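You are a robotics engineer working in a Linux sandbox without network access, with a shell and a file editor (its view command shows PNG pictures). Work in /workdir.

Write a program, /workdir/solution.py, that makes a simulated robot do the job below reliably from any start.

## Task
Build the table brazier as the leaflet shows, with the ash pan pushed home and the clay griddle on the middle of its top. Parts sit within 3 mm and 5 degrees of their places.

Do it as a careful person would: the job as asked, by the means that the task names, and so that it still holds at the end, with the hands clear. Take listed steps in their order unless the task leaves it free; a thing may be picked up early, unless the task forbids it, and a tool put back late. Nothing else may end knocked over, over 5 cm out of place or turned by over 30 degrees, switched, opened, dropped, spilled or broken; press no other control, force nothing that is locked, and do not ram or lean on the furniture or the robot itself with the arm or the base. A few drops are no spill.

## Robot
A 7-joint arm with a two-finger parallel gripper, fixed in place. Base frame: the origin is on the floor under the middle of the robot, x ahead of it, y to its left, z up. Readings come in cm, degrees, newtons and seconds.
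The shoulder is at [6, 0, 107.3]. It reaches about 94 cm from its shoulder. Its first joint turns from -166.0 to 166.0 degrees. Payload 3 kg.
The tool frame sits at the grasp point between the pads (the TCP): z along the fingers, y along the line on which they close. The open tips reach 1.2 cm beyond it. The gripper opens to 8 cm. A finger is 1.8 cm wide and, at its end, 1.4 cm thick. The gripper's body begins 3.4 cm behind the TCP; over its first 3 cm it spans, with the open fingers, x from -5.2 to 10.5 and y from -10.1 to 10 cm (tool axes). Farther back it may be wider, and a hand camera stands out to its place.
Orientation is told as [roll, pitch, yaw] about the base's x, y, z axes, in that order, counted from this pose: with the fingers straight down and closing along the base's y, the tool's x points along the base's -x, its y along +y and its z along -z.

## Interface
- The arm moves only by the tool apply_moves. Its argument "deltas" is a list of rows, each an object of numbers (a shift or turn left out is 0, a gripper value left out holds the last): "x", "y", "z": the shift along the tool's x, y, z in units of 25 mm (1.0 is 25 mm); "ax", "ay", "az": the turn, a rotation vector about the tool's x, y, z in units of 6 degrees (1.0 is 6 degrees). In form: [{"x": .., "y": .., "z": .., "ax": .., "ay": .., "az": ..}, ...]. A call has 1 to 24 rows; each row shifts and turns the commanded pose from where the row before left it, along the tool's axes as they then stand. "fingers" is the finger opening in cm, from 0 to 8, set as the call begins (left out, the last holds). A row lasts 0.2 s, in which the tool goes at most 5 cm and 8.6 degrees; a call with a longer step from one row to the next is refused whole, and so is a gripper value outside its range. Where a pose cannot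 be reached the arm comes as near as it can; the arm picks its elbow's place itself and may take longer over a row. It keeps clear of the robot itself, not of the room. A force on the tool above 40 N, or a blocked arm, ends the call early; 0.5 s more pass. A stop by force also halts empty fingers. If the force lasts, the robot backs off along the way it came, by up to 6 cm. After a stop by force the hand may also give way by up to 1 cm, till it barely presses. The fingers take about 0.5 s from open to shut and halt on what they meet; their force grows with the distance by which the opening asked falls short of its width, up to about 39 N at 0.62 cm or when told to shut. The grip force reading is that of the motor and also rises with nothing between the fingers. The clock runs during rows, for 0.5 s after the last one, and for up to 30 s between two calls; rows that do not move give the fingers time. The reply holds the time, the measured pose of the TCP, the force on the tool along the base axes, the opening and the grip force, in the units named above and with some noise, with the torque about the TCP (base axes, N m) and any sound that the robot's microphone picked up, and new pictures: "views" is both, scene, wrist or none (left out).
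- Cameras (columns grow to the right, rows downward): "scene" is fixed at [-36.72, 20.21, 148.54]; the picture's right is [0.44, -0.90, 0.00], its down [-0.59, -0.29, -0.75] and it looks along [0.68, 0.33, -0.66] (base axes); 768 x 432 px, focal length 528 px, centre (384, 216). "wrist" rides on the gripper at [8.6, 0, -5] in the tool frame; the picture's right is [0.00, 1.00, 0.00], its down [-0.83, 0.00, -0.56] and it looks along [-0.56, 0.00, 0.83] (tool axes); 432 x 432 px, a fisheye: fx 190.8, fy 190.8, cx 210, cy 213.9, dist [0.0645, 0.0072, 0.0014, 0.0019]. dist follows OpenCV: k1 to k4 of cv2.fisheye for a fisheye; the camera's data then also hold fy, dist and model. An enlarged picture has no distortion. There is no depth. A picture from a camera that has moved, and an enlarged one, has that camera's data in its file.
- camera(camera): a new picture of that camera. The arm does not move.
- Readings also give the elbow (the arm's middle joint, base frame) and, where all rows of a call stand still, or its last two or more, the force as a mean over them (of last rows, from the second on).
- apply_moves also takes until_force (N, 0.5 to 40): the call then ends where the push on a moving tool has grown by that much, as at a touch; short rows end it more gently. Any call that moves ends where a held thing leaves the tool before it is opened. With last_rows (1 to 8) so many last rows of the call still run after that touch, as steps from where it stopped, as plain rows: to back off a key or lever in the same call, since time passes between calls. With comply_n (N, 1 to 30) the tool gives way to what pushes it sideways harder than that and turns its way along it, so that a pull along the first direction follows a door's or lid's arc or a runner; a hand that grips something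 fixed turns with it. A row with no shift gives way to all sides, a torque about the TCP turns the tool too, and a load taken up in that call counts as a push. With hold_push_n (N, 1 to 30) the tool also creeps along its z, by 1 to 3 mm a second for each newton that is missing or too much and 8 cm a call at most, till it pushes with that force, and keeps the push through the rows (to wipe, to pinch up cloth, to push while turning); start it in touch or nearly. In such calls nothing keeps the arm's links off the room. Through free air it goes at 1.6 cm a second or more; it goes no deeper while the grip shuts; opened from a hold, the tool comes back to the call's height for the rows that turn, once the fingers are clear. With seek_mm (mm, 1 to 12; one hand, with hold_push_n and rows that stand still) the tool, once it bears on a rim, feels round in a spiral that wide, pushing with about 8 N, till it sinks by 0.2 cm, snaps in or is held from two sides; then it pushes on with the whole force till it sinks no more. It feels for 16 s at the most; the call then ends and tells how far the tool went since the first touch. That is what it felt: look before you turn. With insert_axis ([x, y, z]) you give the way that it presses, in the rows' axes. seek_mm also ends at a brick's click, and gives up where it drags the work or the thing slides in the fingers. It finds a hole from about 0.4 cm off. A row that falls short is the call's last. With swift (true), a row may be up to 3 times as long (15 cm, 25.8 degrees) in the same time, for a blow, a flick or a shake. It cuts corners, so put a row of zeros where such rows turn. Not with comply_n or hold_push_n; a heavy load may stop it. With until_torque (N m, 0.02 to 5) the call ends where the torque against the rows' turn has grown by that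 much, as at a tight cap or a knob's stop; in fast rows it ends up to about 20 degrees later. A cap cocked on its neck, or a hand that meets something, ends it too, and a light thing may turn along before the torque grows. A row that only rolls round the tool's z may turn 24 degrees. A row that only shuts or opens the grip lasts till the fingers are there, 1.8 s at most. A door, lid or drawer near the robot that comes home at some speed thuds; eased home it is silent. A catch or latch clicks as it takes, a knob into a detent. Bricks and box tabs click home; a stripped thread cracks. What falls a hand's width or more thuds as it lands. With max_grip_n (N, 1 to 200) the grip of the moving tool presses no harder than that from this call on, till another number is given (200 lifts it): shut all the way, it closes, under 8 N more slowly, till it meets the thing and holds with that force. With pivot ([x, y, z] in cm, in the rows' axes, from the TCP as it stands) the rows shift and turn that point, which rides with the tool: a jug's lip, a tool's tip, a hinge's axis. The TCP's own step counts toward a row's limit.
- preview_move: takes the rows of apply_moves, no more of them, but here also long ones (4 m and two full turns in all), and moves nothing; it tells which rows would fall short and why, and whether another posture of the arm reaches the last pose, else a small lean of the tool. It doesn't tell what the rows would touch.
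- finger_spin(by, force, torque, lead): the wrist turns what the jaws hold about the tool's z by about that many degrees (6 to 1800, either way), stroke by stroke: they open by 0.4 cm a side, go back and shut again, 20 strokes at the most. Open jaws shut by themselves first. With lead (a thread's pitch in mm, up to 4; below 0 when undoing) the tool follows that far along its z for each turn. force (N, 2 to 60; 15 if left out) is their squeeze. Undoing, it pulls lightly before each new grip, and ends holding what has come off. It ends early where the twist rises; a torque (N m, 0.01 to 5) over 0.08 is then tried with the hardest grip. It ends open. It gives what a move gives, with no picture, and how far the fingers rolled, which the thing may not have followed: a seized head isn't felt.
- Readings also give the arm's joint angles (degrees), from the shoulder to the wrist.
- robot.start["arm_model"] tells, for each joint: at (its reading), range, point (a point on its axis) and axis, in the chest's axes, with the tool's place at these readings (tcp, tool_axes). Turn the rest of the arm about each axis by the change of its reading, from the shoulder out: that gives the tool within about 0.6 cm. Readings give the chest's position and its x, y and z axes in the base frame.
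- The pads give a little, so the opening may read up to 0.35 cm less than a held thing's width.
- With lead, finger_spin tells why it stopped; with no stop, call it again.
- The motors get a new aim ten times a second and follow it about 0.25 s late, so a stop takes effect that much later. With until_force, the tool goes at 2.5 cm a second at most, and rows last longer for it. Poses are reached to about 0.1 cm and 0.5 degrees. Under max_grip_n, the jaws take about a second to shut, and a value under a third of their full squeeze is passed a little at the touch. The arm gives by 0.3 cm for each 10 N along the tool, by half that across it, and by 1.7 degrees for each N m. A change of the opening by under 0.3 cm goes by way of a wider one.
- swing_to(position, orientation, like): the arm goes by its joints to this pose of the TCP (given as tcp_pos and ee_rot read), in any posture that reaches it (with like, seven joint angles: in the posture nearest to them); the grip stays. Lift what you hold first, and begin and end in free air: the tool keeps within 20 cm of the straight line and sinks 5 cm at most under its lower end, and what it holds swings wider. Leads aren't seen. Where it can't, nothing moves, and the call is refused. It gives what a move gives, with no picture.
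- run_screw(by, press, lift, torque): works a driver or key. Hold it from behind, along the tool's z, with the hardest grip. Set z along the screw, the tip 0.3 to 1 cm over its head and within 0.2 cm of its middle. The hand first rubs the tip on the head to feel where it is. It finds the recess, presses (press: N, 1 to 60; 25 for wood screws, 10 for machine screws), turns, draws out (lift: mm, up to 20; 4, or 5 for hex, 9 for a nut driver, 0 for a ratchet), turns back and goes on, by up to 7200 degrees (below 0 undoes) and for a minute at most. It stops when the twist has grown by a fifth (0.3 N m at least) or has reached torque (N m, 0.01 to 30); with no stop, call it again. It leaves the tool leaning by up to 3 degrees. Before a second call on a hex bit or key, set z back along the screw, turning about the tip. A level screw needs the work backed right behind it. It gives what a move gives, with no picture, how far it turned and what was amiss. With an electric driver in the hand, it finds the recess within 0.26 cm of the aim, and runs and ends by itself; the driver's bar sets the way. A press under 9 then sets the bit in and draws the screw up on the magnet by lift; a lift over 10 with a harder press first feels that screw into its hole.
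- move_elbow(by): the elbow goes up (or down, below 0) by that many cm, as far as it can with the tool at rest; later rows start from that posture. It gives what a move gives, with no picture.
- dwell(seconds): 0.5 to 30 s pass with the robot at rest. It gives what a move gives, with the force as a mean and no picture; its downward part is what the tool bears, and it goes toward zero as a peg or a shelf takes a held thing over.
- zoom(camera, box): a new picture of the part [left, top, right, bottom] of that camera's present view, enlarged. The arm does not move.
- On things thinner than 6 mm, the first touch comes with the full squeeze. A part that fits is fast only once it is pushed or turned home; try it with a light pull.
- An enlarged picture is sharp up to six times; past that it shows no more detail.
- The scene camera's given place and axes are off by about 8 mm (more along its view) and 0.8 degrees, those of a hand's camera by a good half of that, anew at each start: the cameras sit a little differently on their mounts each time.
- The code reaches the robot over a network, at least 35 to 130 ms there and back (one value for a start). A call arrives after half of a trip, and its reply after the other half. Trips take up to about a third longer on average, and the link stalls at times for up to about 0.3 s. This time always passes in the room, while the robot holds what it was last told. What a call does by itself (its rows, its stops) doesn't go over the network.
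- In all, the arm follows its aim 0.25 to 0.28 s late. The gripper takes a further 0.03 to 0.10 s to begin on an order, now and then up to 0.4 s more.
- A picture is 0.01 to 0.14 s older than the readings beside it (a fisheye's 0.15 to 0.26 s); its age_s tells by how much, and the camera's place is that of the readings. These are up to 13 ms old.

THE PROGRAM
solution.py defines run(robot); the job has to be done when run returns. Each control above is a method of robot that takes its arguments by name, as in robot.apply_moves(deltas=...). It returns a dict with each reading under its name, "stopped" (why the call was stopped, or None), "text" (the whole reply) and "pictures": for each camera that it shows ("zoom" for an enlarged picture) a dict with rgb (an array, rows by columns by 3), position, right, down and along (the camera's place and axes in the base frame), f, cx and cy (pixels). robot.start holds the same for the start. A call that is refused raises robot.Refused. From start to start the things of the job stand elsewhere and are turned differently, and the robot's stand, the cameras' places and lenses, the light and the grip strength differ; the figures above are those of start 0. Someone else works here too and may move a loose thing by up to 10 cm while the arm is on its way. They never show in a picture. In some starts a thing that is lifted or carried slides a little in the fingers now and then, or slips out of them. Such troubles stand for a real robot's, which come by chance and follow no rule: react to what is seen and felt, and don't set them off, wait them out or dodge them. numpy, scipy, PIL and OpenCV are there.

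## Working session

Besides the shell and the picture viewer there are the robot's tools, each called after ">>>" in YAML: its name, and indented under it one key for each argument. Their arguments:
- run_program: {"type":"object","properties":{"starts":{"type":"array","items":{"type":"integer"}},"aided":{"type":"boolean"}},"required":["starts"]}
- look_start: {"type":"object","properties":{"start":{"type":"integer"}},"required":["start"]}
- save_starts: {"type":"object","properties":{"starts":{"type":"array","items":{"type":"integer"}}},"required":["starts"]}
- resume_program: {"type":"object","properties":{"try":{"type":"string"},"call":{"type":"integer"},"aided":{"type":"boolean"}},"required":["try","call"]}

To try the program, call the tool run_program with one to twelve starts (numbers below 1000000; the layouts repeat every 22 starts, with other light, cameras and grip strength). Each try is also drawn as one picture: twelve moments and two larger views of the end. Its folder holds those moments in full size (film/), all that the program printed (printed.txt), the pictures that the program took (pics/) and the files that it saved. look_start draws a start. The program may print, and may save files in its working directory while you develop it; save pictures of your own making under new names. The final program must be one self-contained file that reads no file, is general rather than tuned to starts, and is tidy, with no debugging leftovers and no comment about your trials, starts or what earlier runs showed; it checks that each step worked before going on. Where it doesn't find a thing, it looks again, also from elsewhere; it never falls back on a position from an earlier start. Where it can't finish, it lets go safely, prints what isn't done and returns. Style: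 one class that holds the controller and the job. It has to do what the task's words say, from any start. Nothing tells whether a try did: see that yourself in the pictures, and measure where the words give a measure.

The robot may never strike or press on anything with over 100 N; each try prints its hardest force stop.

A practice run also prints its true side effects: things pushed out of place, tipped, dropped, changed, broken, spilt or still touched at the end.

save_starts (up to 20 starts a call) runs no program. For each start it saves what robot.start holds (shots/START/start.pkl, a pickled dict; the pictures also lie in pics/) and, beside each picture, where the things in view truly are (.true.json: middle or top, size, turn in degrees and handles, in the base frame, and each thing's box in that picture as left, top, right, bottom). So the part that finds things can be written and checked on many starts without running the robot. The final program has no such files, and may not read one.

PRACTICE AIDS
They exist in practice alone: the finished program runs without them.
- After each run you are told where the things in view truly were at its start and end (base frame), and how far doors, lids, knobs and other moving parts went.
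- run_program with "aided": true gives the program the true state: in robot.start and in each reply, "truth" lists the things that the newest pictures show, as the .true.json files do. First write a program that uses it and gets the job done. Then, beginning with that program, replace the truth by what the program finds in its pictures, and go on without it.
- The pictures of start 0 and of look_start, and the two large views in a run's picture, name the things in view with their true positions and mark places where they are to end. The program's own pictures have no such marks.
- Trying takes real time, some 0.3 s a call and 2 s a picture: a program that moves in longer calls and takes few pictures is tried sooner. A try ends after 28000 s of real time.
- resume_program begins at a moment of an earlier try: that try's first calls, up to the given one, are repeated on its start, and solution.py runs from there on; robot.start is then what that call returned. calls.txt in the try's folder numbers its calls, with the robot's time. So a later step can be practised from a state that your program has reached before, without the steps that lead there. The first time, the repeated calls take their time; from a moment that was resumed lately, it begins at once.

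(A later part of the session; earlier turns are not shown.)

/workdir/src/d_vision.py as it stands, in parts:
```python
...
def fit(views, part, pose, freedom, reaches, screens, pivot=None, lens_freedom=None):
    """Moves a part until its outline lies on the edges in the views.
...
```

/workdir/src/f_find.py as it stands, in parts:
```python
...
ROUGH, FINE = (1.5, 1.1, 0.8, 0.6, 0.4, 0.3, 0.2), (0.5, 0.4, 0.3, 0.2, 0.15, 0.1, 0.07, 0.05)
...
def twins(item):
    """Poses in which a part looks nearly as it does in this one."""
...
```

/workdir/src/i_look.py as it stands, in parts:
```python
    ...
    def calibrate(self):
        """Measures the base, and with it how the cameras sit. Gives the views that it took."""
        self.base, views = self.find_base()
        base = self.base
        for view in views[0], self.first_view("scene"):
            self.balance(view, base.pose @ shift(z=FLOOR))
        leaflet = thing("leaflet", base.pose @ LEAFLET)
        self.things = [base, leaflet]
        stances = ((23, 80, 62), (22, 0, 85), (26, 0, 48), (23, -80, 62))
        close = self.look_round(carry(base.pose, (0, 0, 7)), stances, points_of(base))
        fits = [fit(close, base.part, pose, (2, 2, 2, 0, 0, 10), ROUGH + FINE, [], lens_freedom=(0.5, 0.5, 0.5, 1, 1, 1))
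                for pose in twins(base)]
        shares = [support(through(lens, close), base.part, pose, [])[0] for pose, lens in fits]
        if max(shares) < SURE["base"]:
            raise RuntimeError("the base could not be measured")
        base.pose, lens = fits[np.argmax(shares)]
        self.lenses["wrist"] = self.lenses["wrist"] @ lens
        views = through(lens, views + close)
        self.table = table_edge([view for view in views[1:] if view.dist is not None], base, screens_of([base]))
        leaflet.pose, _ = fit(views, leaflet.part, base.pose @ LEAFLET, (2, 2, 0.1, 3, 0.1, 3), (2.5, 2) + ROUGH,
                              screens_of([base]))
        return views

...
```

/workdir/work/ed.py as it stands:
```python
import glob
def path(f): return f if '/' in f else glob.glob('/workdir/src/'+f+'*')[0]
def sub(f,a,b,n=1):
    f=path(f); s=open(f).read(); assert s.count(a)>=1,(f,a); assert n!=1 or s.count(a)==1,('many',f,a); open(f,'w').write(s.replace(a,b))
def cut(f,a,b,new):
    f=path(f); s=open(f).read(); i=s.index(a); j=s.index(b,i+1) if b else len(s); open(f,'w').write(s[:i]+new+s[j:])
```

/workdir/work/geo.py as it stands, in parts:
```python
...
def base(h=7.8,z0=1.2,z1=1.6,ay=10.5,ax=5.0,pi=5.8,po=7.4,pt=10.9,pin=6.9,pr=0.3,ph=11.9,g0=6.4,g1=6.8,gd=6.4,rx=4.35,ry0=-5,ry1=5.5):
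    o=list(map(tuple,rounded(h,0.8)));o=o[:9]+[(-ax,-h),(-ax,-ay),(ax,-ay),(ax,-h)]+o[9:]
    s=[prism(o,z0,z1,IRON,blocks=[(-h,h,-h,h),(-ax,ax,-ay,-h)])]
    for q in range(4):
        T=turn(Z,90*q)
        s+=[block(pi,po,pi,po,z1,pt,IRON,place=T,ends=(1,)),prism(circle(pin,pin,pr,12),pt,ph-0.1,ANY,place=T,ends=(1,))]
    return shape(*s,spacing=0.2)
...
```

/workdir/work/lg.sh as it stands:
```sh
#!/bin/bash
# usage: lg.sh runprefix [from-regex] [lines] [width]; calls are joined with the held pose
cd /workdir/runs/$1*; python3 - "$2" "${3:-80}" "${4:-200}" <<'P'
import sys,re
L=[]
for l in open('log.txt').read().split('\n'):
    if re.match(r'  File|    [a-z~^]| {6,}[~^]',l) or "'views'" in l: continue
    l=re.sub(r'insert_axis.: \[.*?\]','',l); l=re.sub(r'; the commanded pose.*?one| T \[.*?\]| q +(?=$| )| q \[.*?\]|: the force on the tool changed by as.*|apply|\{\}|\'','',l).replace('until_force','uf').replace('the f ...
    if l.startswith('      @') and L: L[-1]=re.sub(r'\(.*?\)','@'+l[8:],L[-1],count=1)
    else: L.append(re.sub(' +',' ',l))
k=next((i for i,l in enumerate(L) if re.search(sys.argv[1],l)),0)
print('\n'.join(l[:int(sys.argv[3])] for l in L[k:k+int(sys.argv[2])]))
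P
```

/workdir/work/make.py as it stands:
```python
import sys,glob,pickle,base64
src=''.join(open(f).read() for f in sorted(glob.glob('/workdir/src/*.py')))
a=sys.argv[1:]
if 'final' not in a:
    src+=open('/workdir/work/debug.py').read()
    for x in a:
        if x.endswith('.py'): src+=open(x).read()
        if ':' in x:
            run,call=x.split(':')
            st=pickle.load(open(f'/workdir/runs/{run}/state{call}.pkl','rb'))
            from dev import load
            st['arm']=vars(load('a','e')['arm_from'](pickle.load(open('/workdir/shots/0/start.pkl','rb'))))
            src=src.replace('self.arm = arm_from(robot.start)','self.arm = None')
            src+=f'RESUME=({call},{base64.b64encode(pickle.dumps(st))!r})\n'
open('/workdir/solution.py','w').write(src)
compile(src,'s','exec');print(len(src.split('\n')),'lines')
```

```bash
cd /workdir/work && ./lg.sh 084_start580 'INSTALL handle' 120 170
```

```text
INSTALL handle wall call 47 cpu 41
ROUND call 47
 #48 t109.8 11 (19.45 7.13 15.00 | -0.0 -5.0 -39.4) F [0.6, -1.1, 0.7] w 1.31 0.0 
REMEASURE handle wall True (24.34 4.99 1.99 | 91.3 -4.0 -111.1) change (0.01 0.07 0.06 | 0.6 -0.1 -0.5) d006_re_handle_wall
REMEASURE handle wall True (9.74 11.45 1.79 | 90.6 2.9 87.8) change (-0.05 0.08 -0.07 | 0.4 0.2 1.1) d007_re_handle_wall
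TAKE handle wall (-0.00 1.90 7.24 | 0.0 60.7 90.0) open 6.800000000000001 scoop 61 short 0.0
 #51 t115.5 7 {fingers: 6.8} (18.66 7.42 9.71 | -4.6 30.8 -23.3) F [0.0, -0.6, -0.1] w 6.82 0.1 
REMEASURE handle wall True (24.33 4.98 1.99 | 91.3 -3.9 -111.1) change (0.01 -0.00 0.00 | -0.0 -0.0 -0.1) d008_re_handle_wall
 #54 t118.5 3 {uf: 6} (18.72 7.43 6.06 | -4.7 30.8 -23.4) F [-0.3, 0.6, 0.1] w 6.82 0.1
 #55 t120.5 7 {uf: 5} (18.76 7.26 3.69 | -4.7 30.8 -23.5) F [-0.5, 0.0, -0.8] w 6.82 0.1 
 #56 t122.0 4 {fingers: 0.0} (18.75 7.26 3.68 | -4.8 30.3 -23.5) F [-0.1, 0.19, -0.04] w 5.16 37.3
 #57 t124.3 12 {uf: 15} (18.74 7.33 6.28 | -4.0 30.8 -23.2) F [-0.2, 0.3, 0.1] w 0.0 18.4 STOP 9: the held thing left the tool 
RAISE in take the handle wall slipped out of the fingers
PRINT the handle wall slipped out of the fingers
 #58 t126.5 5 {uf: 10, fingers: 1.5} (18.65 7.36 10.20 | -4.0 30.8 -23.2) F [-0.1, -1.0, 0.2] w 1.48 0.1
AGAIN call 58
 #59 t129.4 11 (21.05 10.31 23.19 | -0.1 20.0 52.2) F [-0.1, -0.7, 0.6] w 1.48 0.0 
 #61 t133.2 11 (14.69 8.52 23.34 | 0.1 -4.9 -17.7) F [1.2, -0.6, 0.1] w 1.48 0.1 
 #63 t138.5 19 (20.61 3.95 23.30 | -0.1 -5.1 122.5) F [-0.8, -0.2, 0.1] w 1.48 0.2 
 BASE (0.04 0.06 -0.03 | 0.0 -0.0 -0.2) 0.81/1620
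REMEASURE draught wall True (18.26 -12.08 0.83 | 0.0 0.0 2.2) change (-0.01 0.16 0.00 | 0.1 0.0 -0.2) d009_re_draught_wall
REMEASURE handle wall True (9.70 11.63 1.65 | 89.7 3.9 86.5) change (0.22 -0.15 0.03 | -0.8 -1.4 -1.0) d010_re_handle_wall
REMEASURE rack True (18.01 -6.05 0.03 | 0.0 0.0 2.6) change (0.01 0.03 0.00 | 0.0 -0.0 -0.0) d011_re_rack
REMEASURE grate True (34.67 19.44 0.03 | -0.0 -0.0 -88.0) change (-0.01 -0.01 -0.00 | -0.0 -0.0 0.0) d012_re_grate
REMEASURE ash pan True (36.82 -3.16 0.03 | 0.0 0.0 12.8) change (-0.00 0.08 -0.00 | -0.0 0.0 -0.0) d013_re_ash_pan
FOUND handle wall 0.82 (24.18 4.79 1.92 | 90.4 -3.2 -111.9) fallen False placed False d014_again
ROUND call 64
 #65 t159.2 22 (21.92 5.02 14.82 | -0.4 10.2 -39.3) F [0.3, -1.1, 0.3] w 1.48 0.1 
 BASE (-0.05 0.03 -0.01 | 0.0 -0.0 -0.1) 0.76/253
REMEASURE handle wall True (24.18 4.88 2.08 | 91.7 -3.8 -112.0) change (-0.06 0.16 0.08 | 1.3 -0.1 0.6) d015_re_handle_wall
REMEASURE handle wall True (9.68 11.60 1.79 | 90.0 2.9 86.6) change (-0.02 0.13 -0.05 | 0.3 -0.0 1.1) d016_re_handle_wall
SLIDE handle wall (18.43 6.97 5.00 | 0.0 5.0 135.0) [ 1.8 -1.8 -0. ] 
 #68 t171.9 23 {fingers: 0.0} (18.60 7.03 11.02 | 0.0 4.9 135.3) F [-0.7, -0.2, 0.2] w 0.0 29.6 
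REMEASURE handle wall True (24.19 4.89 2.06 | 91.7 -3.8 -111.9) change (-0.02 -0.02 -0.01 | 0.0 0.1 0.0) d017_re_handle_wall
 #71 t175.7 7 {uf: 5} (18.44 7.07 5.66 | 0.0 4.9 135.2) F [0.3, -0.9, 0.1] w 0.0 28.7 
 #72 t178.2 12 {uf: 4} (18.45 7.07 4.98 | 0.1 4.9 135.2) F [-0.8, 0.7, 1.3] w 0.0 28.8 STOP 10
 #73 t179.4 3 {hold_push_n: 7, } (18.48 7.08 4.95 | 0.0 4.8 135.2) F [-0.55, -2.14, 6.54] w 0.0 29.0
 #74 t181.4 7 {hold_push_n: 7, } (20.16 5.52 4.95 | -0.1 4.6 135.2) F [-3.6, 3.6, 6.0] w 0.0 28.6 
 #75 t183.6 5 {uf: 10} (20.23 5.28 8.46 | 0.2 5.2 135.2) F [0.3, -0.5, -0.5] w 0.0 29.0
ROUND call 75
 #76 t189.5 24 (21.06 5.74 15.28 | 0.2 -4.7 -41.2) F [0.5, -0.1, 0.5] w 0.0 28.3 
REMEASURE handle wall True (25.71 3.69 2.08 | 91.3 -3.9 -111.8) change (-0.24 0.04 0.31 | -0.4 0.1 0.1) d018_re_handle_wall
REMEASURE handle wall False (9.68 11.60 1.79 | 90.0 2.9 86.6) change (-0.00 0.00 -0.00 | 0.0 0.0 -0.0) d019_re_handle_wall
TAKE handle wall (-0.00 1.70 7.08 | -0.0 60.0 90.0) open 6.800000000000001 scoop 46 short 0.0
 #79 t195.0 5 {fingers: 6.8} (19.78 6.29 9.50 | -3.9 14.7 -22.5) F [-1.0, 0.1, -0.9] w 6.82 0.0
REMEASURE handle wall True (25.72 3.66 2.05 | 91.3 -4.0 -111.8) change (0.02 -0.03 -0.02 | 0.0 -0.0 0.1) d020_re_handle_wall
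 #82 t198.1 3 {uf: 6} (19.83 6.22 6.00 | -4.3 14.7 -22.7) F [0.4, 0.0, 0.1] w 6.82 0.1
 #83 t200.0 7 {uf: 5} (19.73 6.22 3.63 | -4.3 14.7 -22.7) F [0.1, 1.0, 0.0] w 6.82 0.0 
 #84 t202.0 4 {fingers: 0.0} (19.73 6.21 3.63 | -4.4 14.7 -22.8) F [0.1, 0.06, -0.04] w 5.19 36.9
 #85 t205.1 14 {uf: 15} (20.07 6.08 7.50 | -3.9 23.8 -23.7) F [0.4, -1.2, -1.4] w 0.0 26.9 STOP 13: the held thing left the tool 
RAISE in take the handle wall slipped out of the fingers
PRINT the handle wall slipped out of the fingers
 #86 t207.3 6 {uf: 10, fingers: 1.5} (20.09 6.22 11.53 | -3.9 23.8 -23.7) F [0.0, -0.9, 0.4] w 1.5 0.0
AGAIN call 86
 #87 t210.2 11 (22.90 8.76 23.28 | -0.1 19.9 50.7) F [0.2, -0.6, 0.5] w 1.5 0.0 
 #89 t214.0 11 (16.57 7.13 23.18 | 0.2 -4.6 -19.5) F [-0.7, -0.4, -0.1] w 1.5 0.0 
 #91 t219.3 19 (22.38 2.37 23.41 | -0.1 -4.7 120.4) F [0.6, -0.6, -0.4] w 1.5 0.1 
 #92 t220.3 move_0 {by: 0.55} (22.41 2.40 23.41 | 0.0 -4.7 120.4) F [0.0, 0.1, -0.4] w 1.5 0.1 
 BASE (0.05 -0.04 -0.02 | 0.0 -0.0 0.0) 0.75/1520
REMEASURE draught wall True (18.71 -13.06 0.86 | 0.1 0.0 0.9) change (0.39 -1.01 0.00 | 0.1 0.0 -1.4) d021_re_draught_wall
REMEASURE handle wall False (9.64 11.63 1.81 | 90.0 2.9 86.5) change (-0.00 0.00 -0.00 | 0.0 0.0 -0.0) d022_re_handle_wall
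REMEASURE rack True (18.44 -6.08 0.05 | -0.0 0.0 1.1) change (0.42 -0.07 -0.00 | -0.0 -0.0 -1.5) d023_re_rack
REMEASURE grate True (34.66 19.48 0.05 | -0.0 -0.0 -88.0) change (-0.01 0.00 -0.00 | -0.0 -0.0 -0.0) d024_re_grate
REMEASURE ash pan True (36.78 -3.09 0.05 | 0.0 0.0 12.6) change (-0.04 0.05 -0.00 | -0.0 0.0 -0.3) d025_re_ash_pan
FOUND handle wall 0.86 (25.39 3.38 1.95 | 90.7 -3.1 -114.7) fallen False placed False d026_again
ROUND call 93
 #94 t231.8 4 (22.07 4.59 15.19 | 0.2 -5.4 139.6) F [0.4, 0.6, -0.1] w 1.5 0.0
REMEASURE handle wall True (25.31 3.49 2.10 | 92.3 -3.4 -115.0) change (-0.06 0.15 0.12 | 1.6 -0.3 0.3) d027_re_handle_wall
REMEASURE handle wall True (10.69 11.36 1.17 | 86.5 1.9 80.8) change (-0.18 -0.65 1.06 | -3.4 -5.7 1.0) d028_re_handle_wall
TAKE handle wall (-0.00 1.90 7.25 | -0.0 60.0 90.0) open 6.800000000000001 scoop 62 short 0.0
 #97 t240.6 22 {fingers: 6.8} (19.64 6.37 9.50 | -3.8 29.9 -27.1) F [-0.5, 0.3, -0.3] w 6.75 0.1 
REMEASURE handle wall True (25.37 3.48 2.13 | 91.8 -4.0 -114.8) change (-0.02 0.03 -0.06 | -0.4 0.2 0.6) d029_re_handle_wall
 #100 t243.5 3 {uf: 6} (19.82 6.16 6.22 | -4.9 29.8 -27.0) F [0.0, -0.5, -0.6] w 6.75 0.1
 #101 t245.5 7 {uf: 5} (19.86 6.26 3.65 | -4.9 29.8 -27.0) F [0.5, -0.5, 1.0] w 6.75 0.2 
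 #102 t247.1 4 {fingers: 0.0} (19.90 6.26 3.66 | -4.9 29.9 -27.0) F [-0.11, 0.02, -0.11] w 5.17 37.0
 #103 t249.2 12 {uf: 15} (19.97 6.29 6.21 | -4.3 30.3 -26.9) F [0.4, -0.3, -0.1] w 0.01 28.8 STOP 8: the held thing left the tool 
RAISE in take the handle wall slipped out of the fingers
PRINT the handle wall slipped out of the fingers
 #104 t251.4 6 {uf: 10, fingers: 1.51} (20.02 6.38 10.26 | -4.3 30.2 -26.9) F [0.0, 0.0, -0.6] w 1.49 0.2
AGAIN call 104
 #105 t254.3 11 (22.31 9.31 23.22 | 0.1 20.1 51.0) F [0.0, -0.7, 0.2] w 1.49 0.1 
 #107 t258.0 11 (15.95 7.45 23.33 | -0.0 -4.7 -19.0) F [0.6, 0.2, 0.3] w 1.49 0.0 
 #109 t263.3 19 (22.01 2.66 23.34 | -0.3 -5.0 120.9) F [-0.4, 0.8, 0.2] w 1.49 0.0 
 BASE (-0.00 0.00 -0.01 | 0.0 -0.0 -0.0) 0.73/1580
REMEASURE draught wall True (18.70 -13.06 0.87 | 0.1 0.0 0.8) change (-0.01 -0.01 0.00 | 0.1 0.0 -0.1) d030_re_draught_wall
REMEASURE handle wall True (11.30 11.07 1.87 | 91.2 5.3 81.7) change (-0.21 0.64 0.69 | 4.7 1.1 -3.4) d031_re_handle_wall
REMEASURE rack True (18.56 -6.07 0.07 | -0.0 0.0 1.1) change (0.11 0.01 -0.00 | -0.0 -0.0 -0.0) d032_re_rack
REMEASURE grate True (34.65 19.49 0.06 | -0.0 -0.0 -88.0) change (-0.01 -0.01 -0.00 | -0.0 -0.0 0.0) d033_re_grate
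REMEASURE ash pan True (36.78 -3.09 0.06 | 0.0 0.0 12.5) change (-0.01 -0.01 -0.00 | -0.0 0.0 -0.1) d034_re_ash_pan
FOUND handle wall 0.81 (25.18 2.99 1.92 | 89.7 -5.2 -116.7) fallen False placed False d035_again
ROUND call 110
 #111 t279.2 22 (22.97 3.61 15.03 | -0.4 10.4 -40.4) F [0.0, -0.5, 1.0] w 1.49 0.1 
REMEASURE handle wall True (25.16 3.06 2.08 | 90.6 -5.7 -116.9) change (-0.04 0.16 0.04 | 0.9 -0.2 0.5) d036_re_handle_wall
REMEASURE handle wall True (11.27 11.05 2.04 | 91.6 4.9 81.7) change (-0.04 0.16 -0.03 | 0.3 -0.0 0.4) d037_re_handle_wall
SLIDE handle wall (19.95 6.28 5.12 | -0.0 -5.0 0.0) [4.7 4.7 0. ] 
 #114 t290.2 7 {fingers: 0.0} (20.09 6.39 11.01 | -0.2 -5.3 0.0) F [0.2, 0.2, -0.8] w 0.02 28.9 
REMEASURE handle wall True (25.17 3.02 1.98 | 90.0 -5.8 -116.8) change (0.02 -0.10 -0.03 | -0.7 0.0 0.1) d038_re_handle_wall
 #117 t294.0 7 {uf: 5} (19.92 6.36 5.76 | 0.1 -4.3 0.3) F [0.1, -0.1, 1.0] w 0.02 28.7 
 #118 t296.8 12 {uf: 4} (19.94 6.38 5.06 | 0.1 -4.3 0.3) F [-0.1, 0.0, 0.5] w 0.02 28.9 STOP 11
 #119 t297.9 3 {hold_push_n: 7, } (19.98 6.39 5.04 | 0.2 -4.3 0.3) F [-0.58, -1.01, 5.87] w 0.02 28.6
 #120 t299.9 6 {hold_push_n: 7, } (21.40 7.89 4.58 | 0.1 -4.2 0.3) F [-1.2, -0.2, 3.0] w 0.02 28.9
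 #121 t301.7 6 {hold_push_n: 7, } (23.04 9.45 4.52 | 0.3 -4.2 0.4) F [-1.7, -2.3, 7.3] w 0.02 28.6
 #122 t303.5 6 {hold_push_n: 7, } (24.62 11.06 4.54 | 0.3 -4.6 -0.1) F [-3.3, -2.0, 7.2] w 0.02 29.1
 #123 t305.7 5 {uf: 10} (24.70 11.06 8.14 | 0.1 -4.7 -0.1) F [1.1, -1.0, 1.3] w 0.02 28.7
ROUND call 123
 #124 t308.2 7 (25.09 10.49 15.37 | -0.3 -4.8 -40.9) F [0.4, 0.4, -0.6] w 0.02 29.2 
REMEASURE handle wall True (29.75 8.00 1.74 | 91.6 -0.1 -108.2) change (-0.25 -0.22 0.22 | 1.7 8.6 -5.6) d039_re_handle_wall
REMEASURE handle wall False (11.27 11.05 2.04 | 91.6 4.9 81.7) change (0.00 0.00 -0.00 | -0.0 0.0 0.0) d040_re_handle_wall
TAKE handle wall (-0.00 1.70 7.08 | -0.0 60.0 90.0) open 6.800000000000001 scoop 46 short 0.0
 #127 t313.8 5 {fingers: 6.8} (23.62 10.07 9.25 | 0.1 14.3 -17.9) F [-0.2, -0.9, -0.4] w 6.79 0.0
REMEASURE handle wall True (29.75 7.98 1.70 | 91.6 -0.3 -108.2) change (0.02 -0.04 -0.01 | -0.0 0.0 0.1) d041_re_handle_wall
 #130 t316.8 3 {uf: 6} (23.67 10.02 5.65 | -0.4 14.3 -18.1) F [-0.4, -0.5, -0.4] w 6.79 0.1
 #131 t318.8 7 {uf: 5} (23.65 10.13 3.05 | -0.4 14.3 -18.1) F [0.4, -0.2, 0.3] w 6.79 0.1 
 #132 t320.3 4 {fingers: 0.0} (23.68 10.15 3.08 | -0.4 14.7 -18.5) F [-0.24, 0.14, 0.44] w 5.23 37.0
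 #133 t323.7 15 {uf: 15} (24.10 10.02 7.08 | -0.2 24.0 -17.9) F [-0.1, -1.4, -0.8] w 0.0 28.3 STOP 14: the held thing left the tool heard: thud
RAISE in take the handle wall slipped out of the fingers
PRINT the handle wall slipped out of the fingers
 #134 t325.8 5 {uf: 10, fingers: 1.5} (23.98 10.12 11.19 | -0.0 24.0 -17.8) F [0.0, 0.8, 0.5] w 1.51 0.0
AGAIN call 134
 #135 t327.5 5 (20.78 11.27 23.29 | -0.3 -4.7 -19.9) F [0.0, 0.8, -0.3] w 1.51 0.1
```

```bash
cd /workdir/work && cat > p2.py <<'EOF'
from ed import *
sub('i','''        fits = [fit(close, base.part, pose, (2, 2, 2, 0, 0, 10), ROUGH + FINE, [], lens_freedom=(0.5, 0.5, 0.5, 1, 1, 1))
                for pose in twins(base)]
''','''        fits = [fit(close, base.part, pose, (2, 2, 2, 0, 0, 10), ROUGH + FINE, [],
                    lens_freedom=(0.5, 0.5, 0.5, 1, 1, 1)) for pose in twins(base)]
''')
EOF
python3 p2.py; awk 'length>120{print FILENAME": "FNR}' ../src/*; python3 make.py
```

```text
2360 lines
```

>>> run_program:
  starts: [576,582,583,584,585,586,587,588,589,590,591,592]

```text
start 576: the program ran to its end; ended at 602 s after 320 calls; force stops 0; side effects: none; picture: runs/085_start576/film.png
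truly, at the start (base frame, cm): pierced wall middle [43.0, 37.2, 79.3], turned 0.0 degrees; handle wall middle [31.1, 58.2, 75.5], turned -168.0 degrees; handle wall middle [42.8, 29.0, 75.8], turned 38.0 degrees; draught wall middle [43.0, 33.9, 79.3], turned 0.0 degrees; ash pan middle [58.5, 41.1, 75.7], turned 0.0 degrees; fire grate middle [56.0, 58.0, 75.5], turned 0.0 degrees; pot frame middle [1.0, 57.5, 75.0], turned 0.0 degrees; clay griddle middle [3.0, 39.0, 75.5], turned 20.0 degrees; wall rack middle [43.0, 40.0, 75.1], turned 0.0 degrees
truly, at the end (base frame, cm): handle wall middle [16.7, 45.5, 80.3], turned 90.0 degrees; handle wall middle [30.2, 45.6, 80.3], turned -90.0 degrees; draught wall middle [23.4, 39.0, 80.3], turned 0.0 degrees; ash pan middle [23.4, 43.5, 77.5], turned 0.0 degrees; fire grate middle [23.5, 45.5, 81.1], turned 0.0 degrees; pot frame middle [23.4, 45.6, 85.9], turned 0.0 degrees; clay griddle middle [23.4, 45.6, 88.5], turned -2.0 degrees; brazier base middle [23.5, 44.2, 79.9], turned 0.0 degrees; wall rack middle [43.0, 39.8, 75.1], turned 0.0 degrees; brazier leaflet middle [26.5, 75.4, 87.3], turned 0.0 degrees
calls 320 t 601.8 real 889 cpu 103

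start 582: the program ran to its end; ended at 594 s after 297 calls; force stops 0; side effects: none; picture: runs/085_start582/film.png
truly, at the start (base frame, cm): pierced wall middle [54.8, 1.5, 79.3], turned -34.0 degrees; handle wall middle [75.9, 11.4, 75.5], turned 148.0 degrees; handle wall middle [59.2, 8.0, 79.3], turned -34.0 degrees; draught wall middle [52.9, -1.2, 79.3], turned -34.0 degrees; ash pan middle [70.1, -6.2, 75.7], turned -45.0 degrees; fire grate middle [92.7, 16.0, 75.5], turned -52.0 degrees; pot frame middle [41.4, 47.0, 75.0], turned -45.0 degrees; clay griddle middle [25.8, 35.6, 75.5], turned -122.0 degrees; ring bracket middle [18.7, 55.7, 75.7], turned -41.0 degrees; hinge fork middle [11.9, 48.2, 76.8], turned -45.0 degrees; brazier base middle [47.8, 21.7, 79.9], turned -45.0 degrees; column sleeve middle [6.0, 55.5, 77.7], turned -45.0 degrees
truly, at the end (base frame, cm): handle wall middle [53.6, 17.8, 80.3], turned -135.0 degrees; draught wall middle [44.3, 17.9, 80.3], turned -45.0 degrees; ash pan middle [47.3, 21.2, 77.5], turned -45.0 degrees; fire grate middle [48.8, 22.7, 81.1], turned -45.0 degrees; pot frame middle [48.8, 22.6, 85.9], turned -45.0 degrees; clay griddle middle [48.8, 22.6, 88.5], turned -46.0 degrees; brazier base middle [47.9, 21.6, 79.9], turned -45.0 degrees; wall rack middle [56.4, 3.8, 75.1], turned -34.0 degrees; brazier leaflet middle [72.3, 41.5, 87.3], turned -45.0 degrees
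calls 297 t 594.1 real 887 cpu 106

start 583: the program ran to its end; ended at 629 s after 334 calls; force stops 0; side effects: none; picture: runs/085_start583/film.png
truly, at the start (base frame, cm): pierced wall middle [52.1, 34.1, 79.3], turned -3.0 degrees; handle wall middle [52.3, 37.4, 79.3], turned -3.0 degrees; handle wall middle [53.0, 56.4, 75.5], turned 153.0 degrees; draught wall middle [51.9, 30.8, 79.3], turned -3.0 degrees; ash pan middle [68.2, 36.7, 75.7], turned 169.0 degrees; fire grate middle [70.0, 58.6, 75.5], turned 15.0 degrees; pot frame middle [13.1, 56.8, 75.0], turned -5.0 degrees; clay griddle middle [9.9, 35.7, 75.5], turned -25.0 degrees; brazier base middle [33.5, 44.1, 79.9], turned 0.0 degrees; wall rack middle [52.3, 36.9, 75.1], turned -3.0 degrees
truly, at the end (base frame, cm): handle wall middle [40.1, 45.2, 80.3], turned -90.0 degrees; handle wall middle [26.7, 45.3, 80.3], turned 90.0 degrees; draught wall middle [33.3, 38.8, 80.3], turned 0.0 degrees; ash pan middle [33.3, 43.2, 77.5], turned 0.0 degrees; fire grate middle [33.4, 45.3, 81.1], turned 0.0 degrees; pot frame middle [33.3, 45.4, 85.9], turned 0.0 degrees; clay griddle middle [33.3, 45.5, 88.5], turned 0.0 degrees; brazier base middle [33.4, 43.9, 79.9], turned 0.0 degrees; wall rack middle [52.3, 36.9, 75.1], turned -3.0 degrees; brazier leaflet middle [36.5, 75.4, 87.3], turned 0.0 degrees
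calls 334 t 628.8 real 934 cpu 111

start 584: the program ran to its end; ended at 581 s after 289 calls; force stops 0; side effects: none; picture: runs/085_start584/film.png
truly, at the start (base frame, cm): pierced wall middle [42.0, 34.8, 79.3], turned 4.0 degrees; handle wall middle [41.6, 54.6, 75.5], turned -169.0 degrees; handle wall middle [41.5, 42.6, 79.3], turned 4.0 degrees; draught wall middle [42.2, 31.5, 79.3], turned 4.0 degrees; ash pan middle [58.8, 38.5, 75.7], turned -25.0 degrees; fire grate middle [58.0, 60.4, 75.5], turned 84.0 degrees; pot frame middle [0.0, 56.8, 75.0], turned -5.0 degrees; clay griddle middle [2.5, 34.5, 75.5], turned 110.0 degrees; brazier base middle [23.5, 44.1, 79.9], turned 0.0 degrees; wall rack middle [41.8, 37.6, 75.1], turned 4.0 degrees
truly, at the end (base frame, cm): handle wall middle [30.3, 45.5, 80.3], turned -90.0 degrees; draught wall middle [23.6, 39.0, 80.3], turned 0.0 degrees; ash pan middle [23.4, 43.4, 77.5], turned 0.0 degrees; fire grate middle [23.6, 45.5, 81.1], turned 0.0 degrees; pot frame middle [23.5, 45.5, 85.9], turned 0.0 degrees; clay griddle middle [23.5, 45.5, 88.5], turned -179.0 degrees; brazier base middle [23.5, 44.1, 79.9], turned 0.0 degrees; wall rack middle [41.8, 37.5, 75.1], turned 4.0 degrees; brazier leaflet middle [25.3, 76.0, 87.3], turned -1.0 degrees
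calls 289 t 581.1 real 883 cpu 100

start 585: the program ran to its end; ended at 483 s after 244 calls; force stops 0; side effects: none; picture: runs/085_start585/film.png
truly, at the start (base frame, cm): pierced wall middle [48.6, 39.4, 79.3], turned -3.0 degrees; handle wall middle [48.8, 42.6, 79.3], turned -3.0 degrees; handle wall middle [49.0, 47.2, 79.3], turned -3.0 degrees; draught wall middle [48.5, 36.1, 79.3], turned -3.0 degrees; ash pan middle [64.9, 47.0, 75.7], turned -8.0 degrees; fire grate middle [48.1, 60.4, 75.5], turned 82.0 degrees; pot frame middle [6.0, 62.5, 75.0], turned 0.0 degrees; clay griddle middle [8.0, 44.0, 75.5], turned 20.0 degrees; brazier base middle [28.5, 49.1, 79.9], turned 0.0 degrees; wall rack middle [48.8, 42.2, 75.1], turned -3.0 degrees; hinge fork middle [-15.7, 42.5, 76.8], turned 0.0 degrees
truly, at the end (base frame, cm): handle wall middle [35.3, 50.4, 80.3], turned -90.0 degrees; handle wall middle [21.8, 50.6, 80.3], turned 90.0 degrees; draught wall middle [28.6, 43.9, 80.3], turned 0.0 degrees; ash pan middle [28.5, 48.4, 77.5], turned 0.0 degrees; pot frame middle [28.5, 50.5, 85.9], turned 0.0 degrees; clay griddle middle [28.5, 50.5, 88.5], turned 0.0 degrees; brazier base middle [28.5, 49.1, 79.9], turned 0.0 degrees; brazier leaflet middle [31.5, 80.4, 87.3], turned 0.0 degrees; wall rack middle [48.8, 42.2, 75.1], turned -3.0 degrees
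calls 244 t 483.1 real 751 cpu 91

start 586: the program ran to its end; ended at 656 s after 328 calls; force stops 0; side effects: none; picture: runs/085_start586/film.png
truly, at the start (base frame, cm): pierced wall middle [56.9, 37.1, 79.3], turned -6.0 degrees; handle wall middle [57.2, 40.3, 79.3], turned -6.0 degrees; handle wall middle [40.7, 58.7, 75.5], turned -179.0 degrees; draught wall middle [56.6, 33.7, 79.3], turned -6.0 degrees; ash pan middle [72.3, 37.3, 75.7], turned 177.0 degrees; fire grate middle [60.1, 57.7, 75.5], turned 2.0 degrees; pot frame middle [11.0, 57.5, 75.0], turned 0.0 degrees; clay griddle middle [13.0, 39.0, 75.5], turned 20.0 degrees
truly, at the end (base frame, cm): handle wall middle [26.8, 45.6, 80.3], turned 90.0 degrees; draught wall middle [33.6, 39.0, 80.3], turned 0.0 degrees; ash pan middle [33.4, 43.4, 77.5], turned 0.0 degrees; fire grate middle [33.5, 45.5, 81.1], turned 0.0 degrees; pot frame middle [33.4, 45.4, 85.9], turned 0.0 degrees; clay griddle middle [33.4, 45.4, 88.5], turned 1.0 degrees; brazier base middle [33.5, 44.2, 79.9], turned 0.0 degrees; brazier leaflet middle [36.5, 75.4, 87.3], turned 0.0 degrees; wall rack middle [57.1, 39.6, 75.1], turned -6.0 degrees
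calls 328 t 655.5 real 978 cpu 127

start 587: the program ran to its end; ended at 600 s after 301 calls; force stops 0; side effects: none; picture: runs/085_start587/film.png
truly, at the start (base frame, cm): pierced wall middle [58.3, 7.0, 79.3], turned -52.0 degrees; handle wall middle [60.9, 9.0, 79.3], turned -52.0 degrees; handle wall middle [76.1, 12.3, 75.5], turned -45.0 degrees; draught wall middle [55.7, 5.0, 79.3], turned -52.0 degrees; ash pan middle [72.2, -6.4, 75.7], turned -41.0 degrees; fire grate middle [91.9, 16.7, 75.5], turned -114.0 degrees; pot frame middle [44.9, 50.6, 75.0], turned -45.0 degrees; clay griddle middle [33.3, 35.6, 75.5], turned -25.0 degrees; brazier base middle [51.4, 25.2, 79.9], turned -45.0 degrees; wall rack middle [60.5, 8.7, 75.1], turned -52.0 degrees; hinge fork middle [15.4, 51.8, 76.8], turned -45.0 degrees; ring bracket middle [22.3, 59.2, 75.7], turned -41.0 degrees; brazier leaflet middle [75.6, 45.2, 87.3], turned -45.0 degrees
truly, at the end (base frame, cm): handle wall middle [57.2, 21.4, 80.3], turned -135.0 degrees; draught wall middle [47.7, 21.6, 80.3], turned -45.0 degrees; ash pan middle [50.9, 24.7, 77.5], turned -45.0 degrees; fire grate middle [52.4, 26.3, 81.1], turned -45.0 degrees; pot frame middle [52.3, 26.2, 85.9], turned -45.0 degrees; clay griddle middle [52.3, 26.3, 88.5], turned -45.0 degrees; brazier base middle [51.4, 25.2, 79.9], turned -45.0 degrees; wall rack middle [60.6, 8.8, 75.1], turned -52.0 degrees; brazier leaflet middle [75.6, 45.2, 87.3], turned -45.0 degrees
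calls 301 t 600.1 real 878 cpu 103

start 588: the program ran to its end; ended at 683 s after 357 calls; force stops 0; side effects: none; picture: runs/085_start588/film.png
truly, at the start (base frame, cm): pierced wall middle [58.9, 5.3, 79.3], turned -35.0 degrees; handle wall middle [60.8, 7.9, 79.3], turned -35.0 degrees; handle wall middle [70.1, 20.1, 75.5], turned -99.0 degrees; draught wall middle [57.0, 2.5, 79.3], turned -35.0 degrees; ash pan middle [72.1, -3.8, 75.7], turned -39.0 degrees; fire grate middle [87.5, 13.4, 75.5], turned -68.0 degrees; pot frame middle [42.8, 52.2, 75.0], turned -44.0 degrees; clay griddle middle [29.5, 34.3, 75.5], turned 22.0 degrees; brazier base middle [51.4, 25.2, 79.9], turned -45.0 degrees; wall rack middle [60.5, 7.5, 75.1], turned -35.0 degrees
truly, at the end (base frame, cm): handle wall middle [47.4, 30.6, 80.3], turned 45.0 degrees; draught wall middle [47.6, 21.2, 80.3], turned -45.0 degrees; ash pan middle [50.7, 24.5, 77.5], turned -45.0 degrees; fire grate middle [52.3, 26.0, 81.1], turned -45.0 degrees; pot frame middle [52.3, 25.9, 85.9], turned -45.0 degrees; clay griddle middle [52.3, 25.9, 88.5], turned -45.0 degrees; brazier base middle [51.2, 25.0, 79.9], turned -45.0 degrees; wall rack middle [60.4, 7.4, 75.1], turned -34.0 degrees; brazier leaflet middle [75.6, 45.2, 87.3], turned -45.0 degrees
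calls 357 t 682.6 real 1090 cpu 132

start 589: the program ran to its end; ended at 592 s after 295 calls; force stops 0; side effects: none; picture: runs/085_start589/film.png
truly, at the start (base frame, cm): pierced wall middle [47.7, 42.0, 79.3], turned -8.0 degrees; handle wall middle [48.2, 45.2, 79.3], turned -8.0 degrees; handle wall middle [42.0, 58.6, 75.5], turned -98.0 degrees; draught wall middle [47.3, 38.7, 79.3], turned -8.0 degrees; ash pan middle [65.6, 45.0, 75.7], turned 7.0 degrees; fire grate middle [61.9, 68.2, 75.5], turned 96.0 degrees; pot frame middle [1.7, 63.0, 75.0], turned -4.0 degrees; clay griddle middle [5.6, 43.0, 75.5], turned -88.0 degrees; wall rack middle [48.1, 44.7, 75.1], turned -8.0 degrees; brazier base middle [28.5, 49.1, 79.9], turned 0.0 degrees
truly, at the end (base frame, cm): handle wall middle [35.3, 50.5, 80.3], turned -90.0 degrees; draught wall middle [28.6, 44.0, 80.3], turned 0.0 degrees; ash pan middle [28.5, 48.4, 77.5], turned 0.0 degrees; fire grate middle [28.4, 50.5, 81.1], turned -180.0 degrees; pot frame middle [28.6, 50.4, 85.9], turned 0.0 degrees; clay griddle middle [28.6, 50.5, 88.5], turned 1.0 degrees; brazier base middle [28.5, 49.1, 79.9], turned 0.0 degrees; wall rack middle [48.1, 44.7, 75.1], turned -8.0 degrees; brazier leaflet middle [31.5, 80.4, 87.3], turned 0.0 degrees
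calls 295 t 591.5 real 882 cpu 112

start 590: the program ran to its end; ended at 687 s after 326 calls; force stops 0; side effects: none; picture: runs/085_start590/film.png
truly, at the start (base frame, cm): pierced wall middle [52.9, 48.4, 79.3], turned 0.0 degrees; handle wall middle [52.9, 51.7, 79.3], turned 0.0 degrees; handle wall middle [34.8, 70.0, 75.5], turned -167.0 degrees; draught wall middle [52.8, 45.1, 79.3], turned 0.0 degrees; ash pan middle [70.0, 47.8, 75.7], turned -27.0 degrees; fire grate middle [57.9, 67.5, 75.5], turned -88.0 degrees; pot frame middle [11.0, 67.5, 75.0], turned 0.0 degrees; clay griddle middle [13.0, 49.0, 75.5], turned 20.0 degrees; brazier base middle [33.5, 54.1, 79.9], turned 0.0 degrees; wall rack middle [52.9, 51.2, 75.1], turned 0.0 degrees
truly, at the end (base frame, cm): handle wall middle [26.8, 55.6, 80.3], turned 90.0 degrees; draught wall middle [33.4, 49.0, 80.3], turned 0.0 degrees; ash pan middle [33.4, 53.4, 77.5], turned 0.0 degrees; fire grate middle [33.5, 55.6, 81.1], turned -180.0 degrees; pot frame middle [33.5, 55.5, 85.9], turned 0.0 degrees; clay griddle middle [33.5, 55.5, 88.5], turned 1.0 degrees; brazier base middle [33.5, 54.1, 79.9], turned 0.0 degrees; wall rack middle [52.9, 51.2, 75.1], turned 0.0 degrees; brazier leaflet middle [36.5, 85.4, 87.3], turned 0.0 degrees
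calls 326 t 686.6 real 1018 cpu 136

start 591: the program ran to its end; ended at 532 s after 273 calls; force stops 0; side effects: none; picture: runs/085_start591/film.png
truly, at the start (base frame, cm): pierced wall middle [56.7, 2.4, 79.3], turned -51.0 degrees; handle wall middle [59.2, 4.4, 79.3], turned -51.0 degrees; handle wall middle [67.5, 18.4, 75.5], turned -60.0 degrees; draught wall middle [54.1, 0.3, 79.3], turned -51.0 degrees; ash pan middle [69.0, -8.8, 75.7], turned -43.0 degrees; fire grate middle [82.7, 7.9, 75.5], turned 93.0 degrees; pot frame middle [41.4, 47.0, 75.0], turned -45.0 degrees; clay griddle middle [24.9, 33.0, 75.5], turned -80.0 degrees; wall rack middle [58.8, 4.2, 75.1], turned -51.0 degrees; brazier base middle [47.8, 21.7, 79.9], turned -45.0 degrees
truly, at the end (base frame, cm): handle wall middle [44.1, 27.5, 80.3], turned 45.0 degrees; draught wall middle [44.1, 18.1, 80.3], turned -45.0 degrees; ash pan middle [47.4, 21.1, 77.5], turned -45.0 degrees; pot frame middle [48.8, 22.7, 85.9], turned -45.0 degrees; clay griddle middle [48.8, 22.6, 88.5], turned -46.0 degrees; brazier base middle [47.8, 21.7, 79.9], turned -45.0 degrees; wall rack middle [58.8, 4.1, 75.1], turned -51.0 degrees; brazier leaflet middle [72.0, 41.6, 87.3], turned -45.0 degrees
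calls 273 t 532.0 real 784 cpu 91

start 592: the program ran to its end; ended at 440 s after 211 calls; force stops 0; side effects: none; picture: runs/085_start592/film.png
truly, at the start (base frame, cm): pierced wall middle [48.3, 26.9, 79.3], turned -40.0 degrees; handle wall middle [57.8, 36.3, 75.8], turned -34.0 degrees; handle wall middle [45.7, 60.5, 75.5], turned -42.0 degrees; draught wall middle [46.1, 24.4, 79.3], turned -40.0 degrees; ash pan middle [71.6, 23.4, 75.7], turned -63.0 degrees; fire grate middle [80.1, 41.6, 75.5], turned 47.0 degrees; pot frame middle [31.1, 71.1, 75.0], turned -45.0 degrees; clay griddle middle [14.5, 60.7, 75.5], turned 39.0 degrees; wall rack middle [50.1, 29.0, 75.1], turned -40.0 degrees; brazier base middle [37.2, 46.4, 79.9], turned -45.0 degrees
truly, at the end (base frame, cm): pierced wall middle [42.9, 51.9, 80.3], turned -45.0 degrees; handle wall middle [43.1, 42.6, 80.3], turned -135.0 degrees; handle wall middle [33.5, 52.2, 80.3], turned 45.0 degrees; draught wall middle [33.5, 42.7, 80.3], turned -45.0 degrees; ash pan middle [33.0, 42.0, 77.5], turned -45.0 degrees; fire grate middle [80.1, 41.6, 75.5], turned 47.0 degrees; pot frame middle [31.1, 71.1, 75.0], turned -45.0 degrees; clay griddle middle [14.5, 60.7, 75.5], turned 39.0 degrees; wall rack middle [50.1, 29.0, 75.1], turned -40.0 degrees; brazier base middle [37.2, 46.4, 79.9], turned -45.0 degrees
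Not done: ash pan, grate, pot frame, griddle
calls 211 t 439.8 real 594 cpu 79
```

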